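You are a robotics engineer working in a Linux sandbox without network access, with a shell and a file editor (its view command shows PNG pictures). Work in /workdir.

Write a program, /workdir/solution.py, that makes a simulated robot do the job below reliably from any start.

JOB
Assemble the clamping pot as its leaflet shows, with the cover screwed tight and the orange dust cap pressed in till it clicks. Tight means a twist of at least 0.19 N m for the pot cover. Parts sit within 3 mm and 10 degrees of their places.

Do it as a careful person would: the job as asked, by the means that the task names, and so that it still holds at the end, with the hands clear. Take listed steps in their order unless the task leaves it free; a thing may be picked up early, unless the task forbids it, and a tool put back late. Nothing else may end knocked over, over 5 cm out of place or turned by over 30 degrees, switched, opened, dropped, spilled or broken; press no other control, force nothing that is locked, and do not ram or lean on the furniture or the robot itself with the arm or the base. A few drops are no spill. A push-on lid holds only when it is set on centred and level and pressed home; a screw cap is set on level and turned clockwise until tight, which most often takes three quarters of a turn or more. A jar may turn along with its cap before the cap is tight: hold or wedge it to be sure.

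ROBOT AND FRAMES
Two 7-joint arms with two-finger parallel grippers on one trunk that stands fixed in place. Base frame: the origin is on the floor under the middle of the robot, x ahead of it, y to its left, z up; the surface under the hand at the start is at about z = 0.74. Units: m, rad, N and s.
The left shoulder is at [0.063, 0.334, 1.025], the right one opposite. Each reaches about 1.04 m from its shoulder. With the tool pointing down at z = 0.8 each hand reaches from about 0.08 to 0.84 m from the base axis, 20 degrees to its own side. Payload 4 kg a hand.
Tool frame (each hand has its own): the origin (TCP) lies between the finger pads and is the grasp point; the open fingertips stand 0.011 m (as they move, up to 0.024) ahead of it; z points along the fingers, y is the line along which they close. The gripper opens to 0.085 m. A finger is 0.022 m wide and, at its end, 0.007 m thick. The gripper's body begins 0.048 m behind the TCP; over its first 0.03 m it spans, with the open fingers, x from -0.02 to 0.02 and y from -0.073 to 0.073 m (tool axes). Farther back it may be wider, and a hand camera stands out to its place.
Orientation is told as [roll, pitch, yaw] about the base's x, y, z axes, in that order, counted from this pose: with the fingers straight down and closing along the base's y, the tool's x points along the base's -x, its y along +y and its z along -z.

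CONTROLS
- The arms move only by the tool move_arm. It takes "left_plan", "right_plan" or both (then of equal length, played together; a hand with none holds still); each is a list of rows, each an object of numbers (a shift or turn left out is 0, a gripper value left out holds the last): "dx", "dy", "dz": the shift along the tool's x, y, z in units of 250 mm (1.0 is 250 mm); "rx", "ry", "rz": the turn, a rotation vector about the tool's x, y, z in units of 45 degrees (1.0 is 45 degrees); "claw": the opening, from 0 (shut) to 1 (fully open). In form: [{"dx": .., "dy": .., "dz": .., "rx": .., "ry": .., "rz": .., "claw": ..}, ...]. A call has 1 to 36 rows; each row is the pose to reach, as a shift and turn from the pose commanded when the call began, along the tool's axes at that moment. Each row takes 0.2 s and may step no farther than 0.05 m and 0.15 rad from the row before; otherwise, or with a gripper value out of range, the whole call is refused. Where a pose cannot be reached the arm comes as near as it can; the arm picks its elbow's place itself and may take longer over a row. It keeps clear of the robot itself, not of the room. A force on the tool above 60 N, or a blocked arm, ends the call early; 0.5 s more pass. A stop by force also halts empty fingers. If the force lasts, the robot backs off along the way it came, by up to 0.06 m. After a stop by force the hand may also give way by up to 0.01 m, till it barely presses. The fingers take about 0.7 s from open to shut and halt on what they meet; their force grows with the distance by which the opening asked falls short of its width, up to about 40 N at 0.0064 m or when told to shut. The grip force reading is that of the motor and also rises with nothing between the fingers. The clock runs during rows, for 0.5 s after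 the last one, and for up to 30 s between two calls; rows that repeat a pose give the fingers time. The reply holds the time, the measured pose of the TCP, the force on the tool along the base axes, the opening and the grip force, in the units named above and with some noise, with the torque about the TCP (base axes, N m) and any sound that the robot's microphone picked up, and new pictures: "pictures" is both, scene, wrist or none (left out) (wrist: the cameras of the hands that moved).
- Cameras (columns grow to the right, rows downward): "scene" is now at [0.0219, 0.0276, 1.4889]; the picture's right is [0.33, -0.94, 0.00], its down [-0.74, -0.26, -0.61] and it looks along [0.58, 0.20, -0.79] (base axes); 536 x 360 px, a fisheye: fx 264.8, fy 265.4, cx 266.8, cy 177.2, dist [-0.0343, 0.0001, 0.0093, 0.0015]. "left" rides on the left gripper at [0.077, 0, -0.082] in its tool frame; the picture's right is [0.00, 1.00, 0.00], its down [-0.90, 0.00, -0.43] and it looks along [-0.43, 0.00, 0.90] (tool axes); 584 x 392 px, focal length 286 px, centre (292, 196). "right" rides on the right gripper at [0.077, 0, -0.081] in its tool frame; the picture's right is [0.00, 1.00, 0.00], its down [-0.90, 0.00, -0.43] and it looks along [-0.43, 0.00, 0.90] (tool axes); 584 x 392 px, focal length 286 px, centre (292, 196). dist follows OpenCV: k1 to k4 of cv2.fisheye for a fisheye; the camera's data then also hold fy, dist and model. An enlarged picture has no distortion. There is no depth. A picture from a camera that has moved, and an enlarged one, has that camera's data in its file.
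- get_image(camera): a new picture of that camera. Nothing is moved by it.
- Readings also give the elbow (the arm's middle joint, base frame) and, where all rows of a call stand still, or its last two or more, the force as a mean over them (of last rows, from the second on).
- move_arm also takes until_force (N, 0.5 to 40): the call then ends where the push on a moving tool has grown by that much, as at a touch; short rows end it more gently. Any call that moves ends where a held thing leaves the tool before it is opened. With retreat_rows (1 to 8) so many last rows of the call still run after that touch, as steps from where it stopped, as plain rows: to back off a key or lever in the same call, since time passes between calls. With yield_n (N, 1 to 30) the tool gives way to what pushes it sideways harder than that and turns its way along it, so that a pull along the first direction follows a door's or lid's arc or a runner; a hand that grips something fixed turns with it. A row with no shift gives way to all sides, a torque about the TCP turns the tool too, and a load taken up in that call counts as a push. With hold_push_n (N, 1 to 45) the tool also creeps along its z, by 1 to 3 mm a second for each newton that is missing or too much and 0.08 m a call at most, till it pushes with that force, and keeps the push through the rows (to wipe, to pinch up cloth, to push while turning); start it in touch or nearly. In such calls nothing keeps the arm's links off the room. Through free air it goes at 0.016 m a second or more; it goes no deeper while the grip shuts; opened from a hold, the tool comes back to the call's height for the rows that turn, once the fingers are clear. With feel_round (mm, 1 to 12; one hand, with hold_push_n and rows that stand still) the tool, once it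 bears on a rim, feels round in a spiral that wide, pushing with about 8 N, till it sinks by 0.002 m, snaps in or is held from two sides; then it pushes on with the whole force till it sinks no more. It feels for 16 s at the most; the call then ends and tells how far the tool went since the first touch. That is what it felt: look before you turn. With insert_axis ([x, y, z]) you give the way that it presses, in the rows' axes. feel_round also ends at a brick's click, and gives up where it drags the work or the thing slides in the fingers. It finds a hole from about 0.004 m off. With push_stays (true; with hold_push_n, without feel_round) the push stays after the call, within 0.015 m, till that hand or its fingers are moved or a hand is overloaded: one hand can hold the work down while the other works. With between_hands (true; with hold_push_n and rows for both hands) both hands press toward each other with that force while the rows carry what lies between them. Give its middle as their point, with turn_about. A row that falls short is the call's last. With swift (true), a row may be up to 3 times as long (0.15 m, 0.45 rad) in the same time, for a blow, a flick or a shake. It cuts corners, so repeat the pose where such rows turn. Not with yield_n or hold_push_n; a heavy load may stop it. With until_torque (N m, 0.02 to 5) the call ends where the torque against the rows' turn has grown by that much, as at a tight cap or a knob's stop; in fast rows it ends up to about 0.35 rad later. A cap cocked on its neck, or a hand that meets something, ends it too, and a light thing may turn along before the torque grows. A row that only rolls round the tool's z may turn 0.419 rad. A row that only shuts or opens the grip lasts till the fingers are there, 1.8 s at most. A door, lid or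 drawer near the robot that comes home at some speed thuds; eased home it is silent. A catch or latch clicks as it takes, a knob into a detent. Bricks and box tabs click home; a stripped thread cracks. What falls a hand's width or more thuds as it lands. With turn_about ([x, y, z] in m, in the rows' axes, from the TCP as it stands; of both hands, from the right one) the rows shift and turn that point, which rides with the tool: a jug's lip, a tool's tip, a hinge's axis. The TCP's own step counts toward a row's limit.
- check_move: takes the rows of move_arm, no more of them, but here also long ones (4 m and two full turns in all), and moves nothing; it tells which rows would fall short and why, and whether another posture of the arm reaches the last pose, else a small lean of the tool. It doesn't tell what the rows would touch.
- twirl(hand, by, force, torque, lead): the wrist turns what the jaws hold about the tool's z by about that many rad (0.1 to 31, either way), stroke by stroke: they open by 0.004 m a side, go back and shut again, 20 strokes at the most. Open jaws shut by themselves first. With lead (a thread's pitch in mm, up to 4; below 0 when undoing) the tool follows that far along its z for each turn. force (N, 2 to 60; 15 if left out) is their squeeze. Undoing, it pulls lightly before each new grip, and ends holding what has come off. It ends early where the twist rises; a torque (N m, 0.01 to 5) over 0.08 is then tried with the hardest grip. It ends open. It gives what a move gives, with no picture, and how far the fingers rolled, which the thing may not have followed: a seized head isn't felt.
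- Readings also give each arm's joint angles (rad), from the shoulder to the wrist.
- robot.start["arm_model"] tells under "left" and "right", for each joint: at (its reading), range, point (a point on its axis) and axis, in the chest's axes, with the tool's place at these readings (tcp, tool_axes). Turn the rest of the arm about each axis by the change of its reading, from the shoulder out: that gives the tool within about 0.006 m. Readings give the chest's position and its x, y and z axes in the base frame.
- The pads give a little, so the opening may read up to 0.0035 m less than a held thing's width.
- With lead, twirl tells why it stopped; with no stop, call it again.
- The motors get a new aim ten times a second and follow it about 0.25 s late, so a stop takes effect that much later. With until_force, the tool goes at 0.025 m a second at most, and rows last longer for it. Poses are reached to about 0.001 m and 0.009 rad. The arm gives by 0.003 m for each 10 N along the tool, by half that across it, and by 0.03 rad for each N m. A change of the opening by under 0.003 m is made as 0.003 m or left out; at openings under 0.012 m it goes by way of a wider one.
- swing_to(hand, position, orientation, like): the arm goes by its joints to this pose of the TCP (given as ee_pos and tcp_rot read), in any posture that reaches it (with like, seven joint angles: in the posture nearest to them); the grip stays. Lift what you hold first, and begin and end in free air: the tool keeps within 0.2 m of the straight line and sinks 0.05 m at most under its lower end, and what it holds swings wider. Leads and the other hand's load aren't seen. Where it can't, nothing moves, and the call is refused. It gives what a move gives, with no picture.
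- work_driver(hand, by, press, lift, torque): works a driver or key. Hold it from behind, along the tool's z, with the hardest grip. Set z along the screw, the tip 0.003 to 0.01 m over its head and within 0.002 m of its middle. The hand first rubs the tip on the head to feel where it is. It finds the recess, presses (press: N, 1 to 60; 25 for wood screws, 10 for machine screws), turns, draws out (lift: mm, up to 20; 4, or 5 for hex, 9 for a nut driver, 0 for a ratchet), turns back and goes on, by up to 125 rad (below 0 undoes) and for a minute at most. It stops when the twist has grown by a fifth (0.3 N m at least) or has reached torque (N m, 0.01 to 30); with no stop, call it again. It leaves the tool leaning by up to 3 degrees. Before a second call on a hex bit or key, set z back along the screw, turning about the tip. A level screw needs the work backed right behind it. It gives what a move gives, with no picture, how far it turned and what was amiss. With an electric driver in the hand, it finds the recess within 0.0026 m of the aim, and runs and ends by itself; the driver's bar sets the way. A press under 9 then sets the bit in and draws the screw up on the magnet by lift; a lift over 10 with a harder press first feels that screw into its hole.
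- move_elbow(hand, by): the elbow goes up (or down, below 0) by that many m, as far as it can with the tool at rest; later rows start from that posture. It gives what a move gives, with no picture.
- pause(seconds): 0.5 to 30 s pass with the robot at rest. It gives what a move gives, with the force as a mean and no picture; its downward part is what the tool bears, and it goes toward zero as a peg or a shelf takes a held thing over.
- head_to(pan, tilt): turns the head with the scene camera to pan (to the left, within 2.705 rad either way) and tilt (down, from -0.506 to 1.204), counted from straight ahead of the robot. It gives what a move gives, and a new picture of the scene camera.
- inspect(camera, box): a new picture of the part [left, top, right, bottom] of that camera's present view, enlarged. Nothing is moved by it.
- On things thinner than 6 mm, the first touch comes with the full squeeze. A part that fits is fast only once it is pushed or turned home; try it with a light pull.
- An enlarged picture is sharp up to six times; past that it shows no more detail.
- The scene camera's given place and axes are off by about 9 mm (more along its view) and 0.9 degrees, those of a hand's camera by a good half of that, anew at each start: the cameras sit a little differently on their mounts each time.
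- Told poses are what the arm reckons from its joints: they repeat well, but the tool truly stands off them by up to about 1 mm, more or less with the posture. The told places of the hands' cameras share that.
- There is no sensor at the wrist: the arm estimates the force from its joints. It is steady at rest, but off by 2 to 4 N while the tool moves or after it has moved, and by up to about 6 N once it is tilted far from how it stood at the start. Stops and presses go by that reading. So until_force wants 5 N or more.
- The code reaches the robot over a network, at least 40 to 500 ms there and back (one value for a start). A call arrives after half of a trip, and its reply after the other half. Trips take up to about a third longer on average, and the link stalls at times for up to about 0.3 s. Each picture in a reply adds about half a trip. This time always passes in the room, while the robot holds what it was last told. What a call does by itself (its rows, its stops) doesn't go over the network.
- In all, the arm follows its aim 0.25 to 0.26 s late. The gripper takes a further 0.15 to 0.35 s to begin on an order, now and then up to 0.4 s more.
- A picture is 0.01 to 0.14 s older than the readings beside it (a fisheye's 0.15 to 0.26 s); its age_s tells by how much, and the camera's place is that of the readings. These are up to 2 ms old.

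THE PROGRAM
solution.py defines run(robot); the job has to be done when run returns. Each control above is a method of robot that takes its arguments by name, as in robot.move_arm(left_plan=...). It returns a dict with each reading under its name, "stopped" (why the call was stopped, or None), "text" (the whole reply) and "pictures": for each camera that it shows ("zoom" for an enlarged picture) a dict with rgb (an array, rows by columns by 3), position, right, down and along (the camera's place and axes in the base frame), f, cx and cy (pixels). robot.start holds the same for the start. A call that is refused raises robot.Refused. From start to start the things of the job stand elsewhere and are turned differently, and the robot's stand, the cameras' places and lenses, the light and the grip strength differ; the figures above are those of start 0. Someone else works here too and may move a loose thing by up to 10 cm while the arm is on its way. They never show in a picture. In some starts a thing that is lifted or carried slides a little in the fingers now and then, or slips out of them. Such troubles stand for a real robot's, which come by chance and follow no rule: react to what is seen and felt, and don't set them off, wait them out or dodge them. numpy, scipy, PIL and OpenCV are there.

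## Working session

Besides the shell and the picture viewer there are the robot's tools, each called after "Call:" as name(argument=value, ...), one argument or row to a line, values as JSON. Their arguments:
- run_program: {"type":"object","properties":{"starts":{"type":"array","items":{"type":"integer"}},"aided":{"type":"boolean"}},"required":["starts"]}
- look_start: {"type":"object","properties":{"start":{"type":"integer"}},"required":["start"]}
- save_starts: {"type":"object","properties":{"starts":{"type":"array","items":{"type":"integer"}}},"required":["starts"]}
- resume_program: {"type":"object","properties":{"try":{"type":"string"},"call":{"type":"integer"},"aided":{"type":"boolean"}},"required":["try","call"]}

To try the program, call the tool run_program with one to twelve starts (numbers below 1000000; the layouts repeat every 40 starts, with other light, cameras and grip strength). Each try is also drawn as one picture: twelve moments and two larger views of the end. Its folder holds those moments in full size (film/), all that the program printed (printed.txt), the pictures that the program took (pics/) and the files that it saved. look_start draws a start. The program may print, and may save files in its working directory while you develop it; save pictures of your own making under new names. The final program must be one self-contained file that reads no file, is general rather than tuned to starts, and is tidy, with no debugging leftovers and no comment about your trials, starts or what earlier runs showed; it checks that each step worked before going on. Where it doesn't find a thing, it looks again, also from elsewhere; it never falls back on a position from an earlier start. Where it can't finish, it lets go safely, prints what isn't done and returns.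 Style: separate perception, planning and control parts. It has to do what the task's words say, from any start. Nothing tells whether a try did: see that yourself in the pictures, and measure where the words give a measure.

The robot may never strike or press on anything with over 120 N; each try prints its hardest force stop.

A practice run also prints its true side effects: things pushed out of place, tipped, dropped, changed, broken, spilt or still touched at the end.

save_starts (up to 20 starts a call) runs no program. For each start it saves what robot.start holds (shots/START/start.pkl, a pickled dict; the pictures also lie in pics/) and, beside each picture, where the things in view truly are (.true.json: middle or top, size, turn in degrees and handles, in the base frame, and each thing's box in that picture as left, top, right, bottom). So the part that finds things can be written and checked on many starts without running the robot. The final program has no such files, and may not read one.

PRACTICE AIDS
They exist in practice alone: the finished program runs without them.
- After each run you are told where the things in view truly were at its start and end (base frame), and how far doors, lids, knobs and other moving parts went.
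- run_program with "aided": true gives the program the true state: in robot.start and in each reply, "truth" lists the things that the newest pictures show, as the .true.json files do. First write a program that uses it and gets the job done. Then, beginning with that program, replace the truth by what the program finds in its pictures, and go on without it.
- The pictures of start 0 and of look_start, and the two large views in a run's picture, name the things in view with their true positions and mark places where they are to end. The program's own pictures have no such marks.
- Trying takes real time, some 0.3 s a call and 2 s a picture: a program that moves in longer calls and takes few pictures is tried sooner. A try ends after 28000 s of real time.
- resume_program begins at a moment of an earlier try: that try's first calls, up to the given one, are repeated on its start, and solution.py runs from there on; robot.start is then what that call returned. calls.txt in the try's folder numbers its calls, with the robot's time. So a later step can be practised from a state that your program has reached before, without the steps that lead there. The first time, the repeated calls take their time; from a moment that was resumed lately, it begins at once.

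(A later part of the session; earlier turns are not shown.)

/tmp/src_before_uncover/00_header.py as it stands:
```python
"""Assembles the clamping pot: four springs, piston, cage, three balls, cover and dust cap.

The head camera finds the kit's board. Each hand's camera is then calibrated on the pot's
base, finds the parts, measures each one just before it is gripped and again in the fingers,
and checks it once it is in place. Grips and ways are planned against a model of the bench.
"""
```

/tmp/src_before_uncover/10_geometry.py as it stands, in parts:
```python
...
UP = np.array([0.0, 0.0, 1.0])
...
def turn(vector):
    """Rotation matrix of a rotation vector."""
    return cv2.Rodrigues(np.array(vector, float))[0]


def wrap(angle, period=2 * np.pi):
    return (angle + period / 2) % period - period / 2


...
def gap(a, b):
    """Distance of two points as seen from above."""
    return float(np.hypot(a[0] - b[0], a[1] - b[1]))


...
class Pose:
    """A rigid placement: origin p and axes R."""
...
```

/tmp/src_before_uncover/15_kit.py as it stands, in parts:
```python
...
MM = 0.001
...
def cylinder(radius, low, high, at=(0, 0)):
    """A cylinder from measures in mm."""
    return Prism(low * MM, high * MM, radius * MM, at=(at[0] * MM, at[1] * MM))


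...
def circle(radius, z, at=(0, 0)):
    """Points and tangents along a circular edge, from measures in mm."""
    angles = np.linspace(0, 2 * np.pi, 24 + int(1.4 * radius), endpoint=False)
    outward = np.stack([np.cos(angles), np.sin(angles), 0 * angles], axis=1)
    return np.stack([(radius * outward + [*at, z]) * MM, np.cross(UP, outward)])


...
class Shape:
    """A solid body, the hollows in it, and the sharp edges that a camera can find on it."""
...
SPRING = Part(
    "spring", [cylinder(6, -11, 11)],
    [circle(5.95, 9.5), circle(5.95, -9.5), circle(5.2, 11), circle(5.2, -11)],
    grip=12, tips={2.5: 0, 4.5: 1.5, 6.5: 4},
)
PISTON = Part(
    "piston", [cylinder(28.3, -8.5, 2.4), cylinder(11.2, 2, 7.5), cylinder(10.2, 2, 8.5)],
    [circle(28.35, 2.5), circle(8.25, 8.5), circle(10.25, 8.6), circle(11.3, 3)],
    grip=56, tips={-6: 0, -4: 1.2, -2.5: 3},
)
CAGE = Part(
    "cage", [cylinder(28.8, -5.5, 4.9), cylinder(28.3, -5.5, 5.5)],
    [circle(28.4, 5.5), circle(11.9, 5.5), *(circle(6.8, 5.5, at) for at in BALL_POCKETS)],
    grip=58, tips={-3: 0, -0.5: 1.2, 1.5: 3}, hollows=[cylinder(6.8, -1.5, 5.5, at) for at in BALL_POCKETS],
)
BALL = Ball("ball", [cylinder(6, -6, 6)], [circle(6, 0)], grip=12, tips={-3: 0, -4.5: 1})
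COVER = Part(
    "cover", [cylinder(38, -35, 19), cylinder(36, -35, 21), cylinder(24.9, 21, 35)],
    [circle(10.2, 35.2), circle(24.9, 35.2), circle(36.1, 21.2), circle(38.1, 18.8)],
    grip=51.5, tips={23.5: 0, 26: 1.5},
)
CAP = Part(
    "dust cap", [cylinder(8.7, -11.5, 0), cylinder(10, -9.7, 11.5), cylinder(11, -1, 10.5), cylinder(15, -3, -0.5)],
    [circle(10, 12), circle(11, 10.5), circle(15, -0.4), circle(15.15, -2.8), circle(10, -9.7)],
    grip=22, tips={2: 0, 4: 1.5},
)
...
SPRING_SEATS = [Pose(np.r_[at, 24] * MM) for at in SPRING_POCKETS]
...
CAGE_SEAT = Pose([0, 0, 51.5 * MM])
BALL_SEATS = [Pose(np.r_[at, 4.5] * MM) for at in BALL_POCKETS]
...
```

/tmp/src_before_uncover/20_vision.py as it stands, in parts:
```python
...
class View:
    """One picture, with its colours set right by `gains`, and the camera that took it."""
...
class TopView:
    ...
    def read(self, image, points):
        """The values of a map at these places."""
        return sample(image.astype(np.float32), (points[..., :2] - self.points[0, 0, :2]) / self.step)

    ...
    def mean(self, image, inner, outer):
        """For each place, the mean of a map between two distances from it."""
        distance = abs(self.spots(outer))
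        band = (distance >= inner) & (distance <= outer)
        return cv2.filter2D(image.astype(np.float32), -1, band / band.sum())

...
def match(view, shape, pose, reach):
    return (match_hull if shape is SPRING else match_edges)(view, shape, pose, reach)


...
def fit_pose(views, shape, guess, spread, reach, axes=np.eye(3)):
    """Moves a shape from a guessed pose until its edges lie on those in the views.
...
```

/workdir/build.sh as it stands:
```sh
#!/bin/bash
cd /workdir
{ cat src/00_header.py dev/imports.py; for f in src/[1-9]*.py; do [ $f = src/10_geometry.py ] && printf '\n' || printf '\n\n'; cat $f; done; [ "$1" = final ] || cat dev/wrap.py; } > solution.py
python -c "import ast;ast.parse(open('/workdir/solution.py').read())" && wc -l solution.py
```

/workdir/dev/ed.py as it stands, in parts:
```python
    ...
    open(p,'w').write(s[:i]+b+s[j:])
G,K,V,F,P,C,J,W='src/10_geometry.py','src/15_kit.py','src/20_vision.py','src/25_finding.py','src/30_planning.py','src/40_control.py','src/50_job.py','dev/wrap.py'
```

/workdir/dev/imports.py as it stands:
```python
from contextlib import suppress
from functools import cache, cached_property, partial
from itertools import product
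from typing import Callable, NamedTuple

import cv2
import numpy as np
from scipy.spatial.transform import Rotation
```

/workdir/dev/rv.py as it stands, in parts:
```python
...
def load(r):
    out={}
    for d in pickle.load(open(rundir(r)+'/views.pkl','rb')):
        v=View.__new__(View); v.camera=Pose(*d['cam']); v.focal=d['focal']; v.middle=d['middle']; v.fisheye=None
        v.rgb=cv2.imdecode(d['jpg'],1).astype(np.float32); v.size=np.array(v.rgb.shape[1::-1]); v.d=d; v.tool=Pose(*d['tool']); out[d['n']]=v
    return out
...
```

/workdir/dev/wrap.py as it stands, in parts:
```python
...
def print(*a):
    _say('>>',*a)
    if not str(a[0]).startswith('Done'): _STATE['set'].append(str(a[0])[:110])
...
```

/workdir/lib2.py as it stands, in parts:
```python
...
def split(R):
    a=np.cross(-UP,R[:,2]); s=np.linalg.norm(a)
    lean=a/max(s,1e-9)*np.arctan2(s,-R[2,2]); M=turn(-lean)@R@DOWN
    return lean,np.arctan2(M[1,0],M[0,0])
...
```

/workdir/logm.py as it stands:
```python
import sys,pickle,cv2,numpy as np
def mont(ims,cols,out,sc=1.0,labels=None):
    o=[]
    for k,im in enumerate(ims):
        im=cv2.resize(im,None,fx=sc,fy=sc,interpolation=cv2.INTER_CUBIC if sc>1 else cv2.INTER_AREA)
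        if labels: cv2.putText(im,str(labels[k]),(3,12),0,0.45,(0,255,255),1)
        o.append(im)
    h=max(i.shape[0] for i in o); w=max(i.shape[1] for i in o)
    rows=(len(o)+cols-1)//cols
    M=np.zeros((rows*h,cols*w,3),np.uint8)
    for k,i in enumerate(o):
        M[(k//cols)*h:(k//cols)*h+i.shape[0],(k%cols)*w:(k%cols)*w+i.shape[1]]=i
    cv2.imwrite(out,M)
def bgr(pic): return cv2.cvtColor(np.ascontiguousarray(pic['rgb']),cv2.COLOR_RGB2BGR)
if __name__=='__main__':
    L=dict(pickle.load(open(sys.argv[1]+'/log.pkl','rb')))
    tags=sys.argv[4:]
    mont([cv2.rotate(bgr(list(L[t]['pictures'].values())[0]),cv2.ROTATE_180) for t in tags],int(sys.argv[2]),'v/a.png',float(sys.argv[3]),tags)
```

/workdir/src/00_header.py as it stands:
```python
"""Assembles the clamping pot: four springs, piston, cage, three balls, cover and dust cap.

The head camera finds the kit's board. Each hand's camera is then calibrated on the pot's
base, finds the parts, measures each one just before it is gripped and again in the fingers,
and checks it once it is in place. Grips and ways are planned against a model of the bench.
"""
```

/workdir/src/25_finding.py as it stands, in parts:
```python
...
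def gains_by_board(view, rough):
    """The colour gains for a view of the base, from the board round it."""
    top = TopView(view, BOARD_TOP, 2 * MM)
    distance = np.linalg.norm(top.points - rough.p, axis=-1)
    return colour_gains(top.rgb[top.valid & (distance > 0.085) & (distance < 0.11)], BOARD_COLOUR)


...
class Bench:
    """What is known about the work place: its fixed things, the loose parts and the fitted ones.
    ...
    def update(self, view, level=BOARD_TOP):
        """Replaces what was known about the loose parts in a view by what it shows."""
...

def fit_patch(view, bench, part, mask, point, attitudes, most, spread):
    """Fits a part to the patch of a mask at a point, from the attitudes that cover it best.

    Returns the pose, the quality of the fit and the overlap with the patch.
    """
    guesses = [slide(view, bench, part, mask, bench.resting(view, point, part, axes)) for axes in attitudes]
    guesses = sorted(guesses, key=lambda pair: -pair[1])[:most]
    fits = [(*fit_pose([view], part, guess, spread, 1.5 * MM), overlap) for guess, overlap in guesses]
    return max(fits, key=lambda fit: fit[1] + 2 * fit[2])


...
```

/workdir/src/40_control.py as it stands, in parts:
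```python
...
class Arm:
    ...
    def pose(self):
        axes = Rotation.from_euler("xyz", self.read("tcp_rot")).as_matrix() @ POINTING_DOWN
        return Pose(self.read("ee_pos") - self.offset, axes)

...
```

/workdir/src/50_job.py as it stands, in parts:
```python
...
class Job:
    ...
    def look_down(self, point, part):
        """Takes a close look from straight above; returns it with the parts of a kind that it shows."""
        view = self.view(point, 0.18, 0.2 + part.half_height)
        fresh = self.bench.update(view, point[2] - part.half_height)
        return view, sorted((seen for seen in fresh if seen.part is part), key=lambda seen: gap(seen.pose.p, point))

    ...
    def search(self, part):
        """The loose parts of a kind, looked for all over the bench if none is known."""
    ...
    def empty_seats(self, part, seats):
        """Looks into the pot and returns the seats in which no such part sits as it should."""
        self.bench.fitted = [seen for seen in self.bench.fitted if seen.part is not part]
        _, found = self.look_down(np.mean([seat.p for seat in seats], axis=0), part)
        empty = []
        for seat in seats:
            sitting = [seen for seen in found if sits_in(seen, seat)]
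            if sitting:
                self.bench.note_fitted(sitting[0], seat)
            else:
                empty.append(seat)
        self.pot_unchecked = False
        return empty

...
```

```bash
cd /workdir && python - <<'E'
def sub(f,a,b):
    s=open(f).read(); assert s.count(a)==1,(f,a,s.count(a)); open(f,'w').write(s.replace(a,b))
sub('src/15_kit.py','''    grip=12, tips={2.5: 0, 4.5: 1.5, 6.5: 4},
)
''','''    grip=12, tips={2.5: 0, 4.5: 1.5, 6.5: 4},
)
SPRING_HEAD = Shape([cylinder(6, 4, 11)], [circle(5.95, 9.5), circle(5.95, 4), circle(5.2, 11)])
''')
sub('src/20_vision.py','(match_hull if shape is SPRING else match_edges)','(match_hull if shape in (SPRING, SPRING_HEAD) else match_edges)')
sub('src/25_finding.py','''def fit_patch(view''','''def centre_on_head(view, pose):
    """Places a standing spring by its head alone, as the shade of a pocket hides its foot."""
    return fit_pose([view], SPRING_HEAD, pose, [3 * MM, 3 * MM, 0, 0, 0, 0], 2.5 * MM)[0]


def fit_patch(view''')
sub('src/50_job.py','''        _, found = self.look_down(np.mean([seat.p for seat in seats], axis=0), part)
        empty = []
''','''        view, found = self.look_down(np.mean([seat.p for seat in seats], axis=0), part)
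        for seen in found:
            if part is SPRING and not seen.lies:
                seen.pose = centre_on_head(view, seen.pose)
        empty = []
''')
E
python - <<'E'
exec(open('/workdir/dev/rv.py').read().split("if __name__")[0])
import json
# the looping try's own pictures, with the camera correction of the rerun
skew=Pose(np.array([12.1,3.9,-1.6])*MM,turn(np.array([10.8,6.9,.4])*MM)); base=Pose([.6004,-.1797,.748],turn(UP*-.0018))
for n in [95,127,155,183,213,266,320,373,426,481,536,587,637,695]:
    f='runs/075_start300/pics/%03d_zoom'%n; d=json.load(open(f+'.json')); d['rgb']=cv2.imread(f+'.png')[...,::-1]
    v=View(d); v=View(d,gains_by_board(v,base)); v.camera=v.camera@skew
    b=Bench(base,[]); S=[s for s in b.update(v,.748+.013) if s.part is SPRING and gap(s.pose.p,base.p)<.035]
    g=lambda p:min(gap(p.p,(base@x).p) for x in SPRING_SEATS)/MM
    print(n,' '.join('%.1f->%.1f'%(g(s.pose),g(centre_on_head(v,s.pose))) for s in S))
E
for d in runs/0[5-7]*; do n=$(wc -l < $d/calls.txt); [ $n -gt 470 ] && echo "$d $n $(grep -c Setback $d/printed.txt) $( [ -f $d/log.txt ] && grep -c '^.*MOVE' $d/log.txt)"; done
```

```text
95 2.8->1.2
127 2.7->1.3
155 0.4->0.5 2.5->1.1
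183 0.3->0.4 0.4->0.7 2.6->1.1
213 0.2->0.4 0.5->0.8 3.0->1.5
266 0.2->0.2 0.6->1.0 3.0->1.4
320 0.0->0.2 0.6->0.8 2.7->1.1
373 0.2->0.3 0.5->0.8 2.8->1.2
426 0.2->0.3 0.6->0.9 2.9->1.3
481 0.1->0.1 0.5->0.8 3.0->1.4
536 0.3->0.5 0.6->0.8 3.1->1.4
587 0.3->0.4 0.6->0.9 2.7->1.2
637 0.4->0.4 0.6->0.8 2.8->1.3
695 0.6->0.7 0.8->1.1 0.9->0.3 2.1->1.0
runs/075_start300 842 2 
```

```bash
cd /workdir && cat > dev/t_seat3.py <<'E'
"""margins of the seat checks for the other parts"""
exec(open('/workdir/dev/rv.py').read().split("if __name__")[0])
import re
from multiprocessing import Pool
def one(f):
    L=open(f).read().split('\n'); yaw=None; out=[]; V=None; stage=0; cage=None
    if not os.path.exists(f[:-7]+'views.pkl'): return []
    for i,l in enumerate(L):
        m=re.search(r'board yaw (\S+)',l)
        if m: yaw=float(m[1])
        if '>> Done' in l: stage+=1
        if ' empty ' in l and 'see' in L[i-1] and stage>1:
            V=V or load(f[:-8]); n=int(L[i-1].split()[1][1:]); v=V[n]
            part=[PISTON,CAGE,BALL,COVER,CAP][stage-2]
            rel=[np.array([float(x) for x in m[1].split(',')])*MM for m in re.finditer(r'\[([^\]]*)\]',L[i-1])]
            it=[(a,Pose(p,R)) for a,p,R in v.d['items']]
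            if len(rel)!=len(it) or not it: continue
            base=Pose(np.mean([s.p-r for (a,s),r in zip(it,rel)],axis=0),turn(UP*yaw))
            for a,s in it:
                if a!=part.name or gap(s.p,base.p)>.035: continue
                if part is CAGE: cage=Pose(s.p,turn(UP*s.yaw))
                if part is BALL and cage is None: continue
                seats=[cage@x for x in BALL_SEATS] if part is BALL else [base]
                out.append((a,min(gap(s.p,x.p) for x in seats)/MM,s.tilt,abs(wrap(s.yaw-(base@CAGE_SEAT).yaw,2*np.pi/3)) if part is CAGE else 0,f.split('/')[3],n))
    return out
if __name__=='__main__':
    R=sum(Pool(8).map(one,sorted(glob.glob('/workdir/runs/0[4-9]*/log.txt'))),[])
    for a in sorted({r[0] for r in R}):
        Q=[r for r in R if r[0]==a]; X=np.array([r[1:4] for r in Q]); print(a,len(Q),'gap',np.percentile(X[:,0],[50,99,100]).round(2),'tilt',np.percentile(X[:,1],[50,99,100]).round(3),'askew',np.percentile(X[:,2],[50,99,100]).round(3))
        for r in Q:
            if r[1]>2 or r[2]>.09 or r[3]>.1: print('    %.1f %.2f %.2f'%r[1:4],*r[4:])
E
python dev/t_seat3.py
```

```text
ball 510 gap [0.9  1.45 1.72] tilt [0. 0. 0.] askew [0. 0. 0.]
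cage 89 gap [0.72 1.14 1.18] tilt [0. 0. 0.] askew [0.003 0.063 0.09 ]
cover 81 gap [0.2 0.5 0.5] tilt [0. 0. 0.] askew [0. 0. 0.]
dust cap 81 gap [0.4  0.73 0.81] tilt [0.    0.001 0.005] askew [0. 0. 0.]
piston 89 gap [0.45 0.76 0.77] tilt [0. 0. 0.] askew [0. 0. 0.]
```

```bash
cd /workdir && ./build.sh final && cp solution.py /tmp/final_v3.py && diff /tmp/final_v2.py solution.py; awk 'length>120' solution.py | wc -l; grep -n "open(\|pickle\|truth" solution.py
```

```text
2109 solution.py
277a278
> SPRING_HEAD = Shape([cylinder(6, 4, 11)], [circle(5.95, 9.5), circle(5.95, 4), circle(5.2, 11)])
522c523
<     return (match_hull if shape is SPRING else match_edges)(view, shape, pose, reach)
---
>     return (match_hull if shape in (SPRING, SPRING_HEAD) else match_edges)(view, shape, pose, reach)
860a862,866
> def centre_on_head(view, pose):
>     """Places a standing spring by its head alone, as the shade of a pocket hides its foot."""
>     return fit_pose([view], SPRING_HEAD, pose, [3 * MM, 3 * MM, 0, 0, 0, 0], 2.5 * MM)[0]
> 
> 
1984c1990,1993
<         _, found = self.look_down(np.mean([seat.p for seat in seats], axis=0), part)
---
>         view, found = self.look_down(np.mean([seat.p for seat in seats], axis=0), part)
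>         for seen in found:
>             if part is SPRING and not seen.lies:
>                 seen.pose = centre_on_head(view, seen.pose)
0
1313:def lanes_into_the_open(bench, seen):
1329:    for lane, arm, lean in product(lanes_into_the_open(bench, seen), arms, (0, 0.2, 0.4)):
```

Call:
run_program(
  starts=[305,306,307,308,309,310,311,312,313,314,315,316],
)

```text
start 305: the program ran to its end; ended at 778 s after 366 calls; force stops 0; side effects: none; picture: runs/077_start305/film.png
truly, at the start (base frame, m): die spring middle [0.788, 0.071, 0.746], turned 90.0 degrees; die spring middle [0.713, 0.296, 0.759], turned -129.0 degrees; die spring middle [0.59, 0.227, 0.759], turned -114.0 degrees; die spring middle [0.533, 0.208, 0.759], turned -165.0 degrees; pot piston middle [0.556, 0.281, 0.756], turned 104.0 degrees; ball cage middle [0.539, 0.077, 0.753], turned -152.0 degrees; steel ball middle [0.679, 0.288, 0.754], turned 76.0 degrees; steel ball middle [0.767, 0.179, 0.754], turned -105.0 degrees; steel ball middle [0.54, 0.154, 0.754], turned 44.0 degrees; pot cover middle [0.692, -0.273, 0.783], turned -159.0 degrees; dust cap middle [0.551, -0.283, 0.759], turned 45.0 degrees; sliding jaw middle [0.71, 0.478, 0.751], turned 92.0 degrees; fixed jaw middle [0.71, 0.542, 0.751], turned 92.0 degrees; clamping knob middle [0.797, 0.458, 0.758], turned -90.0 degrees; pot kit board middle [0.62, -0.03, 0.75], turned -90.0 degrees; clamping pot base middle [0.65, -0.03, 0.772], turned -90.0 degrees
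truly, at the end (base frame, m): die spring middle [0.634, -0.045, 0.772], turned -91.0 degrees; die spring middle [0.665, -0.015, 0.772], turned -65.0 degrees; die spring middle [0.635, -0.015, 0.772], turned 162.0 degrees; pot piston middle [0.65, -0.03, 0.791], turned 104.0 degrees; ball cage middle [0.651, -0.03, 0.799], turned 151.0 degrees; steel ball middle [0.641, -0.048, 0.804], turned 73.0 degrees; steel ball middle [0.64, -0.013, 0.804], turned -162.0 degrees; steel ball middle [0.671, -0.03, 0.804], turned 44.0 degrees; pot cover middle [0.65, -0.03, 0.795], turned -160.0 degrees; dust cap middle [0.65, -0.03, 0.834], turned 45.0 degrees
Done: find the base on its board.
Done: put the four springs into the base.
Done: put the piston on the post.
Done: put the cage on the piston.
Done: put the three balls into the cage.
Done: screw the cover tight.
Done: press the dust cap in.

start 306: the program ran to its end; ended at 744 s after 313 calls; force stops 0; side effects: none; picture: runs/077_start306/film.png
truly, at the start (base frame, m): die spring middle [0.664, 0.181, 0.759], turned 81.0 degrees; die spring middle [0.671, 0.367, 0.751], turned -137.0 degrees; die spring middle [0.836, 0.171, 0.751], turned -127.0 degrees; die spring middle [0.837, 0.26, 0.751], turned -172.0 degrees; pot piston middle [0.634, 0.244, 0.756], turned -99.0 degrees; ball cage middle [0.74, 0.367, 0.752], turned 58.0 degrees; steel ball middle [0.561, 0.091, 0.754], turned 119.0 degrees; steel ball middle [0.692, 0.179, 0.766], turned 146.0 degrees; steel ball middle [0.624, 0.326, 0.754], turned 116.0 degrees; pot cover middle [0.73, -0.232, 0.783], turned -35.0 degrees; dust cap middle [0.535, -0.104, 0.759], turned -12.0 degrees; pot kit board middle [0.67, 0.02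, 0.75], turned -90.0 degrees; clamping pot base middle [0.7, 0.02, 0.772], turned -90.0 degrees
truly, at the end (base frame, m): die spring middle [0.716, 0.035, 0.772], turned 130.0 degrees; die spring middle [0.715, 0.005, 0.772], turned -176.0 degrees; die spring middle [0.686, 0.035, 0.772], turned -158.0 degrees; die spring middle [0.685, 0.005, 0.772], turned -132.0 degrees; pot piston middle [0.7, 0.02, 0.791], turned -100.0 degrees; ball cage middle [0.701, 0.02, 0.799], turned 29.0 degrees; steel ball middle [0.691, 0.038, 0.804], turned 113.0 degrees; steel ball middle [0.721, 0.02, 0.804], turned 139.0 degrees; steel ball middle [0.69, 0.003, 0.804], turned 104.0 degrees; pot cover middle [0.7, 0.02, 0.795], turned -26.0 degrees; dust cap middle [0.7, 0.02, 0.834], turned -2.0 degrees
Done: find the base on its board.
Done: put the four springs into the base.
Done: put the piston on the post.
Done: put the cage on the piston.
Done: put the three balls into the cage.
Done: screw the cover tight.
Done: press the dust cap in.

start 307: the program ran to its end; ended at 739 s after 338 calls; force stops 0; side effects: none; picture: runs/077_start307/film.png
truly, at the start (base frame, m): die spring middle [0.411, 0.082, 0.759], turned -113.0 degrees; die spring middle [0.664, 0.006, 0.759], turned 41.0 degrees; die spring middle [0.511, -0.039, 0.759], turned 79.0 degrees; die spring middle [0.625, 0.231, 0.751], turned -16.0 degrees; pot piston middle [0.652, 0.166, 0.756], turned -32.0 degrees; ball cage middle [0.473, 0.223, 0.751], turned 105.0 degrees; steel ball middle [0.422, 0.122, 0.754], turned -124.0 degrees; steel ball middle [0.608, 0.035, 0.766], turned 101.0 degrees; steel ball middle [0.675, 0.068, 0.746], turned -102.0 degrees;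 pot cover middle [0.393, -0.247, 0.783], turned -118.0 degrees; dust cap middle [0.416, -0.354, 0.759], turned -145.0 degrees; sliding jaw middle [0.61, 0.378, 0.751], turned 92.0 degrees; clamping pot base middle [0.55, -0.13, 0.772], turned -90.0 degrees; clamping knob middle [0.697, 0.358, 0.758], turned -90.0 degrees; pot kit board middle [0.52, -0.13, 0.75], turned -90.0 degrees; fixed jaw middle [0.61, 0.442, 0.751], turned 92.0 degrees
truly, at the end (base frame, m): die spring middle [0.535, -0.145, 0.772], turned -34.0 degrees; die spring middle [0.534, -0.115, 0.772], turned 30.0 degrees; die spring middle [0.565, -0.116, 0.772], turned 159.0 degrees; die spring middle [0.566, -0.145, 0.772], turned -126.0 degrees; pot piston middle [0.55, -0.13, 0.791], turned -32.0 degrees; ball cage middle [0.55, -0.13, 0.799], turned 30.0 degrees; steel ball middle [0.54, -0.148, 0.804], turned -115.0 degrees; steel ball middle [0.57, -0.13, 0.804], turned 101.0 degrees; steel ball middle [0.54, -0.113, 0.804], turned -103.0 degrees; pot cover middle [0.55, -0.13, 0.795], turned -119.0 degrees; dust cap middle [0.55, -0.13, 0.835], turned -145.0 degrees; fixed jaw middle [0.61, 0.442, 0.751], turned 92.0 degrees; sliding jaw middle [0.61, 0.378, 0.751], turned 92.0 degrees
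Done: find the base on its board.
Setback: the part slipped out of the fingers
Done: put the four springs into the base.
Done: put the piston on the post.
Done: put the cage on the piston.
Done: put the three balls into the cage.
Done: screw the cover tight.
Done: press the dust cap in.

start 308: the program ran to its end; ended at 710 s after 321 calls; force stops 0; side effects: none; picture: runs/077_start308/film.png
truly, at the start (base frame, m): die spring middle [0.677, 0.139, 0.751], turned -165.0 degrees; die spring middle [0.625, 0.26, 0.759], turned 154.0 degrees; die spring middle [0.49, 0.304, 0.759], turned 168.0 degrees; die spring middle [0.511, 0.25, 0.759], turned -77.0 degrees; pot piston middle [0.562, 0.389, 0.748], turned 151.0 degrees; ball cage middle [0.46, 0.165, 0.753], turned -70.0 degrees; steel ball middle [0.593, 0.33, 0.754], turned 6.0 degrees; steel ball middle [0.522, 0.245, 0.754], turned 1.0 degrees; steel ball middle [0.513, 0.105, 0.754], turned 157.0 degrees; pot cover middle [0.458, -0.19, 0.783], turned -35.0 degrees; dust cap middle [0.359, -0.123, 0.754], turned 38.0 degrees; sliding jaw middle [0.61, 0.528, 0.751], turned 92.0 degrees; clamping knob middle [0.697, 0.508, 0.758], turned -90.0 degrees; fixed jaw middle [0.61, 0.592, 0.751], turned 92.0 degrees; aluminium billet middle [0.701, 0.59, 0.757], turned 2.0 degrees; clamping pot base middle [0.55, 0.02, 0.772], turned -90.0 degrees
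truly, at the end (base frame, m): die spring middle [0.566, 0.035, 0.772], turned -126.0 degrees; die spring middle [0.535, 0.005, 0.772], turned -152.0 degrees; die spring middle [0.565, 0.005, 0.772], turned 126.0 degrees; die spring middle [0.535, 0.035, 0.772], turned -97.0 degrees; pot piston middle [0.55, 0.02, 0.791], turned 70.0 degrees; ball cage middle [0.549, 0.02, 0.799], turned -90.0 degrees; steel ball middle [0.539, 0.003, 0.804], turned 39.0 degrees; steel ball middle [0.539, 0.038, 0.804], turned 5.0 degrees; steel ball middle [0.569, 0.02, 0.804], turned 158.0 degrees; pot cover middle [0.55, 0.02, 0.795], turned -35.0 degrees; dust cap middle [0.55, 0.02, 0.834], turned 42.0 degrees; fixed jaw middle [0.61, 0.592, 0.751], turned 92.0 degrees; sliding jaw middle [0.61, 0.528, 0.751], turned 92.0 degrees
Done: find the base on its board.
Done: put the four springs into the base.
Done: put the piston on the post.
Done: put the cage on the piston.
Done: put the three balls into the cage.
Done: screw the cover tight.
Done: press the dust cap in.

start 309: the program ran to its end; ended at 811 s after 413 calls; force stops 0; side effects: none; picture: runs/077_start309/film.png
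truly, at the start (base frame, m): die spring middle [0.434, 0.2, 0.759], turned 36.0 degrees; die spring middle [0.42, 0.238, 0.759], turned -41.0 degrees; die spring middle [0.594, 0.322, 0.746], turned 179.0 degrees; die spring middle [0.552, 0.293, 0.759], turned -150.0 degrees; pot piston middle [0.656, 0.321, 0.754], turned 108.0 degrees; ball cage middle [0.477, 0.135, 0.753], turned 96.0 degrees; steel ball middle [0.634, 0.104, 0.754], turned 76.0 degrees; steel ball middle [0.493, 0.27, 0.754], turned 102.0 degrees; steel ball middle [0.408, 0.107, 0.754], turned 159.0 degrees; pot cover middle [0.567, -0.147, 0.783], turned -109.0 degrees; dust cap middle [0.476, -0.212, 0.761], turned -79.0 degrees; clamping pot base middle [0.55, -0.03, 0.772], turned -90.0 degrees; pot kit board middle [0.52, -0.03, 0.75], turned -90.0 degrees; sliding jaw middle [0.61, 0.478, 0.751], turned 92.0 degrees; clamping knob middle [0.697, 0.458, 0.758], turned -90.0 degrees; fixed jaw middle [0.61, 0.542, 0.751], turned 92.0 degrees
truly, at the end (base frame, m): die spring middle [0.535, -0.015, 0.772], turned 16.0 degrees; die spring middle [0.565, -0.014, 0.772], turned 8.0 degrees; die spring middle [0.565, -0.045, 0.772], turned -124.0 degrees; die spring middle [0.535, -0.045, 0.772], turned -98.0 degrees; pot piston middle [0.55, -0.03, 0.791], turned 37.0 degrees; ball cage middle [0.55, -0.031, 0.799], turned 30.0 degrees; steel ball middle [0.57, -0.03, 0.804], turned 78.0 degrees; steel ball middle [0.54, -0.048, 0.804], turned 102.0 degrees; steel ball middle [0.54, -0.013, 0.804], turned 157.0 degrees; pot cover middle [0.55, -0.03, 0.795], turned -108.0 degrees; dust cap middle [0.55, -0.03, 0.835], turned -69.0 degrees; fixed jaw middle [0.61, 0.542, 0.751],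 turned 92.0 degrees; sliding jaw middle [0.61, 0.478, 0.751], turned 92.0 degrees
Done: find the base on its board.
Setback: the part slipped out of the fingers
Setback: the fingers closed to 0 mm on the spring
Done: put the four springs into the base.
Done: put the piston on the post.
Done: put the cage on the piston.
Done: put the three balls into the cage.
Done: screw the cover tight.
Done: press the dust cap in.

start 310: the program ran to its end; ended at 671 s after 340 calls; force stops 0; side effects: none; picture: runs/077_start310/film.png
truly, at the start (base frame, m): die spring middle [0.665, 0.079, 0.759], turned -29.0 degrees; die spring middle [0.423, 0.162, 0.759], turned -127.0 degrees; die spring middle [0.446, 0.254, 0.759], turned 44.0 degrees; die spring middle [0.503, 0.283, 0.751], turned -92.0 degrees; pot piston middle [0.503, 0.206, 0.756], turned 0.0 degrees; ball cage middle [0.652, 0.191, 0.753], turned 5.0 degrees; steel ball middle [0.656, 0.136, 0.754], turned -156.0 degrees; steel ball middle [0.453, 0.144, 0.754], turned 79.0 degrees; steel ball middle [0.597, 0.127, 0.766], turned -170.0 degrees; pot cover middle [0.512, -0.309, 0.783], turned 78.0 degrees; dust cap middle [0.583, -0.225, 0.759], turned 71.0 degrees; sliding jaw middle [0.61, 0.428, 0.751], turned 92.0 degrees; clamping knob middle [0.697, 0.408, 0.758], turned -90.0 degrees; fixed jaw middle [0.61, 0.492, 0.751], turned 92.0 degrees; clamping pot base middle [0.55, -0.08, 0.772], turned -90.0 degrees; pot kit board middle [0.52, -0.08, 0.75], turned -90.0 degrees
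truly, at the end (base frame, m): die spring middle [0.565, -0.065, 0.772], turned 28.0 degrees; die spring middle [0.535, -0.064, 0.772], turned -138.0 degrees; die spring middle [0.535, -0.095, 0.772], turned 91.0 degrees; die spring middle [0.565, -0.095, 0.772], turned -123.0 degrees; pot piston middle [0.55, -0.08, 0.791], turned 0.0 degrees; ball cage middle [0.551, -0.08, 0.799], turned 30.0 degrees; steel ball middle [0.541, -0.097, 0.804], turned -154.0 degrees; steel ball middle [0.54, -0.062, 0.804], turned 77.0 degrees; steel ball middle [0.571, -0.079, 0.804], turned -170.0 degrees; pot cover middle [0.55, -0.08, 0.795], turned 77.0 degrees; dust cap middle [0.55, -0.08, 0.835], turned 71.0 degrees; fixed jaw middle [0.61, 0.492, 0.751], turned 92.0 degrees; sliding jaw middle [0.61, 0.428, 0.751], turned 92.0 degrees
Done: find the base on its board.
Setback: the fingers closed to 0 mm on the spring
Done: put the four springs into the base.
Done: put the piston on the post.
Done: put the cage on the piston.
Done: put the three balls into the cage.
Done: screw the cover tight.
Done: press the dust cap in.

start 311: the program ran to its end; ended at 1318 s after 614 calls; force stops 0; side effects: none; picture: runs/077_start311/film.png
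truly, at the start (base frame, m): die spring middle [0.587, 0.061, 0.759], turned 28.0 degrees; die spring middle [0.835, 0.189, 0.751], turned 32.0 degrees; die spring middle [0.584, 0.165, 0.759], turned 17.0 degrees; die spring middle [0.719, 0.227, 0.759], turned -83.0 degrees; pot piston middle [0.76, 0.285, 0.753], turned 122.0 degrees; ball cage middle [0.662, 0.029, 0.753], turned 128.0 degrees; steel ball middle [0.635, 0.09, 0.754], turned 174.0 degrees; steel ball middle [0.831, 0.102, 0.746], turned -122.0 degrees; steel ball middle [0.757, 0.145, 0.766], turned -37.0 degrees; pot cover middle [0.756, -0.2, 0.783], turned 114.0 degrees; dust cap middle [0.533, -0.286, 0.759], turned 33.0 degrees; pot kit board middle [0.67, -0.08, 0.75], turned -90.0 degrees; clamping pot base middle [0.7, -0.08, 0.772], turned -90.0 degrees
truly, at the end (base frame, m): die spring middle [0.715, -0.064, 0.772], turned 27.0 degrees; die spring middle [0.685, -0.095, 0.772], turned 43.0 degrees; die spring middle [0.685, -0.065, 0.772], turned -62.0 degrees; die spring middle [0.715, -0.095, 0.772], turned -114.0 degrees; pot piston middle [0.7, -0.08, 0.791], turned 42.0 degrees; ball cage middle [0.701, -0.079, 0.799], turned 147.0 degrees; steel ball middle [0.691, -0.061, 0.804], turned 176.0 degrees; steel ball middle [0.689, -0.097, 0.804], turned -124.0 degrees; steel ball middle [0.61, 0.04, 0.754], turned -23.0 degrees; pot cover middle [0.756, -0.2, 0.783], turned 114.0 degrees; dust cap middle [0.533, -0.286, 0.759], turned 33.0 degrees
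Done: find the base on its board.
Done: put the four springs into the base.
Done: put the piston on the post.
Done: put the cage on the piston.
Not done: put the three balls into the cage; screw the cover tight; press the dust cap in (the ball doesn't stay in its place).

start 312: the program ran to its end; ended at 703 s after 329 calls; force stops 0; side effects: none; picture: runs/077_start312/film.png
truly, at the start (base frame, m): die spring middle [0.586, 0.006, 0.759], turned -165.0 degrees; die spring middle [0.737, 0.015, 0.751], turned 50.0 degrees; die spring middle [0.58, 0.281, 0.751], turned -81.0 degrees; die spring middle [0.68, -0.002, 0.759], turned 77.0 degrees; pot piston middle [0.54, 0.135, 0.756], turned -179.0 degrees; ball cage middle [0.52, 0.247, 0.753], turned -162.0 degrees; steel ball middle [0.734, 0.108, 0.746], turned -176.0 degrees; steel ball middle [0.645, 0.002, 0.754], turned -26.0 degrees; steel ball middle [0.452, 0.182, 0.754], turned 1.0 degrees; pot cover middle [0.587, -0.295, 0.783], turned 25.0 degrees; dust cap middle [0.447, -0.223, 0.759], turned 98.0 degrees; clamping pot base middle [0.6, -0.08, 0.772], turned -90.0 degrees; pot kit board middle [0.57, -0.08, 0.75], turned -90.0 degrees; sliding jaw middle [0.66, 0.428, 0.751], turned 92.0 degrees; fixed jaw middle [0.66, 0.492, 0.751], turned 92.0 degrees; clamping knob middle [0.747, 0.408, 0.758], turned -90.0 degrees
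truly, at the end (base frame, m): die spring middle [0.615, -0.065, 0.772], turned -95.0 degrees; die spring middle [0.586, -0.065, 0.772], turned 40.0 degrees; die spring middle [0.615, -0.095, 0.772], turned -112.0 degrees; die spring middle [0.585, -0.095, 0.772], turned 126.0 degrees; pot piston middle [0.601, -0.08, 0.791], turned -179.0 degrees; ball cage middle [0.601, -0.081, 0.799], turned 149.0 degrees; steel ball middle [0.59, -0.098, 0.804], turned 164.0 degrees; steel ball middle [0.591, -0.063, 0.804], turned -29.0 degrees; steel ball middle [0.621, -0.081, 0.804], turned 4.0 degrees; pot cover middle [0.6, -0.08, 0.795], turned 25.0 degrees; dust cap middle [0.6, -0.08, 0.835], turned 98.0 degrees; fixed jaw middle [0.66, 0.492, 0.751], turned 92.0 degrees; sliding jaw middle [0.66, 0.428, 0.751], turned 92.0 degrees
Done: find the base on its board.
Setback: the spring doesn't look as it did from above
Done: put the four springs into the base.
Done: put the piston on the post.
Done: put the cage on the piston.
Done: put the three balls into the cage.
Done: screw the cover tight.
Done: press the dust cap in.

start 313: the program ran to its end; ended at 775 s after 363 calls; force stops 0; side effects: none; picture: runs/077_start313/film.png
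truly, at the start (base frame, m): die spring middle [0.623, 0.314, 0.751], turned -164.0 degrees; die spring middle [0.782, 0.233, 0.751], turned 33.0 degrees; die spring middle [0.686, 0.33, 0.746], turned 176.0 degrees; pot piston middle [0.552, 0.311, 0.756], turned 14.0 degrees; ball cage middle [0.506, 0.112, 0.753], turned 83.0 degrees; steel ball middle [0.73, 0.132, 0.754], turned -25.0 degrees; steel ball middle [0.604, 0.221, 0.754], turned -44.0 degrees; steel ball middle [0.562, 0.212, 0.754], turned 63.0 degrees; pot cover middle [0.686, -0.255, 0.783], turned -5.0 degrees; dust cap middle [0.612, -0.144, 0.759], turned 140.0 degrees; pot kit board middle [0.62, -0.03, 0.75], turned -90.0 degrees; clamping pot base middle [0.65, -0.03, 0.772], turned -90.0 degrees; sliding jaw middle [0.71, 0.478, 0.751], turned 92.0 degrees; fixed jaw middle [0.71, 0.542, 0.751], turned 92.0 degrees; clamping knob middle [0.797, 0.458, 0.758], turned -90.0 degrees; aluminium billet middle [0.801, 0.54, 0.757], turned 2.0 degrees
truly, at the end (base frame, m): die spring middle [0.635, -0.045, 0.772], turned -125.0 degrees; die spring middle [0.636, -0.015, 0.772], turned 3.0 degrees; die spring middle [0.665, -0.045, 0.772], turned 115.0 degrees; pot piston middle [0.65, -0.03, 0.791], turned -66.0 degrees; ball cage middle [0.65, -0.03, 0.799], turned 29.0 degrees; steel ball middle [0.641, -0.012, 0.804], turned -39.0 degrees; steel ball middle [0.639, -0.047, 0.804], turned -43.0 degrees; steel ball middle [0.67, -0.03, 0.804], turned 43.0 degrees; pot cover middle [0.65, -0.03, 0.795], turned -6.0 degrees; dust cap middle [0.65, -0.03, 0.834], turned 140.0 degrees
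Done: find the base on its board.
Done: put the four springs into the base.
Done: put the piston on the post.
Done: put the cage on the piston.
Done: put the three balls into the cage.
Done: screw the cover tight.
Done: press the dust cap in.

start 314: the program ran to its end; ended at 781 s after 380 calls; force stops 0; side effects: none; picture: runs/077_start314/film.png
truly, at the start (base frame, m): die spring middle [0.667, 0.113, 0.759], turned -58.0 degrees; die spring middle [0.588, 0.03, 0.759], turned 128.0 degrees; die spring middle [0.5, -0.009, 0.759], turned -178.0 degrees; die spring middle [0.734, 0.282, 0.751], turned -123.0 degrees; pot piston middle [0.609, 0.252, 0.756], turned -155.0 degrees; ball cage middle [0.761, 0.206, 0.753], turned -22.0 degrees; steel ball middle [0.553, 0.06, 0.754], turned -84.0 degrees; steel ball middle [0.531, 0.236, 0.754], turned 135.0 degrees; pot cover middle [0.649, -0.368, 0.783], turned 47.0 degrees; dust cap middle [0.528, -0.229, 0.759], turned -139.0 degrees; pot kit board middle [0.62, -0.08, 0.75], turned -90.0 degrees; clamping pot base middle [0.65, -0.08, 0.772], turned -90.0 degrees; sliding jaw middle [0.71, 0.428, 0.751], turned 92.0 degrees; fixed jaw middle [0.71, 0.492, 0.751], turned 92.0 degrees; clamping knob middle [0.797, 0.408, 0.758], turned -90.0 degrees
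truly, at the end (base frame, m): die spring middle [0.635, -0.095, 0.772], turned -59.0 degrees; die spring middle [0.665, -0.065, 0.772], turned 139.0 degrees; die spring middle [0.635, -0.065, 0.772], turned 96.0 degrees; die spring middle [0.665, -0.095, 0.772], turned -175.0 degrees; pot piston middle [0.65, -0.08, 0.791], turned -104.0 degrees; ball cage middle [0.649, -0.08, 0.799], turned -90.0 degrees; steel ball middle [0.67, -0.08, 0.804], turned -86.0 degrees; steel ball middle [0.639, -0.063, 0.804], turned 125.0 degrees; pot cover middle [0.65, -0.08, 0.795], turned 47.0 degrees; dust cap middle [0.65, -0.08, 0.835], turned -139.0 degrees
Done: find the base on its board.
Setback: the part slipped out of the fingers
Done: put the four springs into the base.
Done: put the piston on the post.
Done: put the cage on the piston.
Done: put the three balls into the cage.
Done: screw the cover tight.
Done: press the dust cap in.

start 315: the program ran to its end; ended at 900 s after 399 calls; force stops 0; side effects: none; picture: runs/077_start315/film.png
truly, at the start (base frame, m): die spring middle [0.739, 0.139, 0.759], turned 126.0 degrees; die spring middle [0.604, 0.145, 0.759], turned 14.0 degrees; die spring middle [0.731, 0.108, 0.759], turned 54.0 degrees; die spring middle [0.739, 0.227, 0.759], turned -65.0 degrees; pot piston middle [0.654, 0.251, 0.756], turned 8.0 degrees; ball cage middle [0.55, 0.028, 0.753], turned -103.0 degrees; steel ball middle [0.779, 0.184, 0.746], turned 95.0 degrees; steel ball middle [0.768, 0.22, 0.754], turned -47.0 degrees; steel ball middle [0.561, 0.244, 0.754], turned -52.0 degrees; pot cover middle [0.665, -0.209, 0.783], turned 23.0 degrees; dust cap middle [0.451, -0.179, 0.754], turned 105.0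 degrees; clamping pot base middle [0.65, -0.08, 0.772], turned -90.0 degrees; pot kit board middle [0.62, -0.08, 0.75], turned -90.0 degrees; sliding jaw middle [0.71, 0.428, 0.751], turned 92.0 degrees; fixed jaw middle [0.71, 0.492, 0.751], turned 92.0 degrees; clamping knob middle [0.797, 0.408, 0.758], turned -90.0 degrees
truly, at the end (base frame, m): die spring middle [0.635, -0.095, 0.772], turned -175.0 degrees; die spring middle [0.636, -0.065, 0.772], turned -6.0 degrees; die spring middle [0.666, -0.066, 0.772], turned 94.0 degrees; die spring middle [0.666, -0.096, 0.772], turned -95.0 degrees; pot piston middle [0.65, -0.08, 0.791], turned -12.0 degrees; ball cage middle [0.65, -0.08, 0.799], turned -90.0 degrees; steel ball middle [0.671, -0.08, 0.804], turned 162.0 degrees; steel ball middle [0.64, -0.097, 0.804], turned -73.0 degrees; pot cover middle [0.65, -0.08, 0.795], turned 23.0 degrees; dust cap middle [0.65, -0.08, 0.835], turned 168.0 degrees
Done: find the base on its board.
Done: put the four springs into the base.
Done: put the piston on the post.
Done: put the cage on the piston.
Setback: the fingers closed to 2 mm on the ball
Done: put the three balls into the cage.
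Done: screw the cover tight.
Done: press the dust cap in.

start 316: the program ran to its end; ended at 699 s after 347 calls; force stops 0; side effects: none; picture: runs/077_start316/film.png
truly, at the start (base frame, m): die spring middle [0.444, 0.188, 0.759], turned -44.0 degrees; die spring middle [0.501, 0.044, 0.759], turned 41.0 degrees; die spring middle [0.577, -0.018, 0.759], turned -67.0 degrees; die spring middle [0.417, -0.011, 0.759], turned -120.0 degrees; pot piston middle [0.414, 0.1, 0.756], turned 159.0 degrees; ball cage middle [0.663, 0.037, 0.753], turned -21.0 degrees; steel ball middle [0.449, -0.002, 0.754], turned -55.0 degrees; steel ball middle [0.686, -0.047, 0.746], turned -27.0 degrees; steel ball middle [0.667, 0.025, 0.765], turned -144.0 degrees; pot cover middle [0.61, -0.257, 0.783], turned -71.0 degrees; dust cap middle [0.5, -0.238, 0.759], turned 173.0 degrees; sliding jaw middle [0.61, 0.378, 0.751], turned 92.0 degrees; clamping knob middle [0.697, 0.358, 0.758], turned -90.0 degrees; clamping pot base middle [0.55, -0.13, 0.772], turned -90.0 degrees; pot kit board middle [0.52, -0.13, 0.75], turned -90.0 degrees; fixed jaw middle [0.61, 0.442, 0.751], turned 92.0 degrees
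truly, at the end (base frame, m): die spring middle [0.565, -0.145, 0.772], turned -136.0 degrees; die spring middle [0.535, -0.144, 0.772], turned 41.0 degrees; die spring middle [0.566, -0.115, 0.772], turned 1.0 degrees; die spring middle [0.535, -0.114, 0.772], turned 159.0 degrees; pot piston middle [0.55, -0.13, 0.791], turned 159.0 degrees; ball cage middle [0.55, -0.13, 0.799], turned 29.0 degrees; steel ball middle [0.54, -0.112, 0.804], turned -52.0 degrees; steel ball middle [0.57, -0.129, 0.804], turned -26.0 degrees; steel ball middle [0.54, -0.147, 0.804], turned -147.0 degrees; pot cover middle [0.55, -0.13, 0.795], turned -72.0 degrees; dust cap middle [0.55, -0.13, 0.834], turned 174.0 degrees; fixed jaw middle [0.61, 0.442, 0.751], turned 92.0 degrees; sliding jaw middle [0.61, 0.378, 0.751], turned 92.0 degrees
Done: find the base on its board.
Setback: the spring doesn't look as it did from above
Setback: the spring is no longer where it was
Done: put the four springs into the base.
Done: put the piston on the post.
Done: put the cage on the piston.
Done: put the three balls into the cage.
Done: screw the cover tight.
Done: press the dust cap in.
```

```bash
cd /workdir && ls runs/077_start311/pics | grep png | tr '\n' ' '; python - <<'E'
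import sys,glob,json,cv2,numpy as np
sys.path.insert(0,'/workdir')
from logm import mont
F=sorted(glob.glob('runs/077_start311/pics/*_zoom.png'))
F=[f for f in F if int(f[-12:-9])>290]
ims=[cv2.imread(f) for f in F[:30]]; lab=[f[-12:-9]+' '+str(np.round(json.load(open(f[:-3]+'json'))['position'],2).tolist()) for f in F[:30]]
mont(ims,6,'/workdir/v/a.png',.45,lab)
E
```

```text
000_left.png 000_right.png 000_scene.png 005_scene.png 008_zoom.png 010_zoom.png 013_zoom.png 016_zoom.png 019_zoom.png 022_zoom.png 025_zoom.png 027_zoom.png 030_zoom.png 036_zoom.png 038_zoom.png 041_zoom.png 044_zoom.png 047_zoom.png 050_zoom.png 052_zoom.png 055_zoom.png 061_zoom.png 063_zoom.png 072_zoom.png 086_zoom.png 088_zoom.png 091_zoom.png 102_zoom.png 105_zoom.png 116_zoom.png 121_zoom.png 123_zoom.png 135_zoom.png 144_zoom.png 147_zoom.png 156_zoom.png 167_zoom.png 171_zoom.png 174_zoom.png 185_zoom.png 187_zoom.png 198_zoom.png 200_zoom.png 202_zoom.png 213_zoom.png 215_zoom.png 224_zoom.png 229_zoom.png 231_zoom.png 241_zoom.png 250_zoom.png 252_zoom.png 254_zoom.png 265_zoom.png 274_zoom.png 278_zoom.png 280_zoom.png 291_zoom.png 302_zoom.png 304_zoom.png 314_zoom.png 321_zoom.png 325_zoom.png 327_zoom.png 338_zoom.png 340_zoom.png 349_zoom.png 351_zoom.png 359_zoom.png 368_zoom.png 370_zoom.png 380_zoom.png 382_zoom.png 391_zoom.png 393_zoom.png 403_zoom.png 412_zoom.png 414_zoom.png 424_zoom.png 426_zoom.png 435_zoom.png 437_zoom.png 446_zoom.png 448_zoom.png 457_zoom.png 459_zoom.png 469_zoom.png 471_zoom.png 480_zoom.png 482_zoom.png 492_zoom.png 494_zoom.png 503_zoom.png 505_zoom.png 515_zoom.png 517_zoom.png 525_zoom.png 528_zoom.png 538_zoom.png 546_zoom.png 548_zoom.png 556_zoom.png 558_zoom.png 565_zoom.png 567_zoom.png 577_zoom.png 579_zoom.png 588_zoom.png 590_zoom.png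 600_zoom.png 602_zoom.png 610_zoom.png 612_zoom.png 621_zoom.png 623_zoom.png 631_zoom.png 633_zoom.png 643_zoom.png 651_zoom.png 653_zoom.png 663_zoom.png 665_zoom.png 
```

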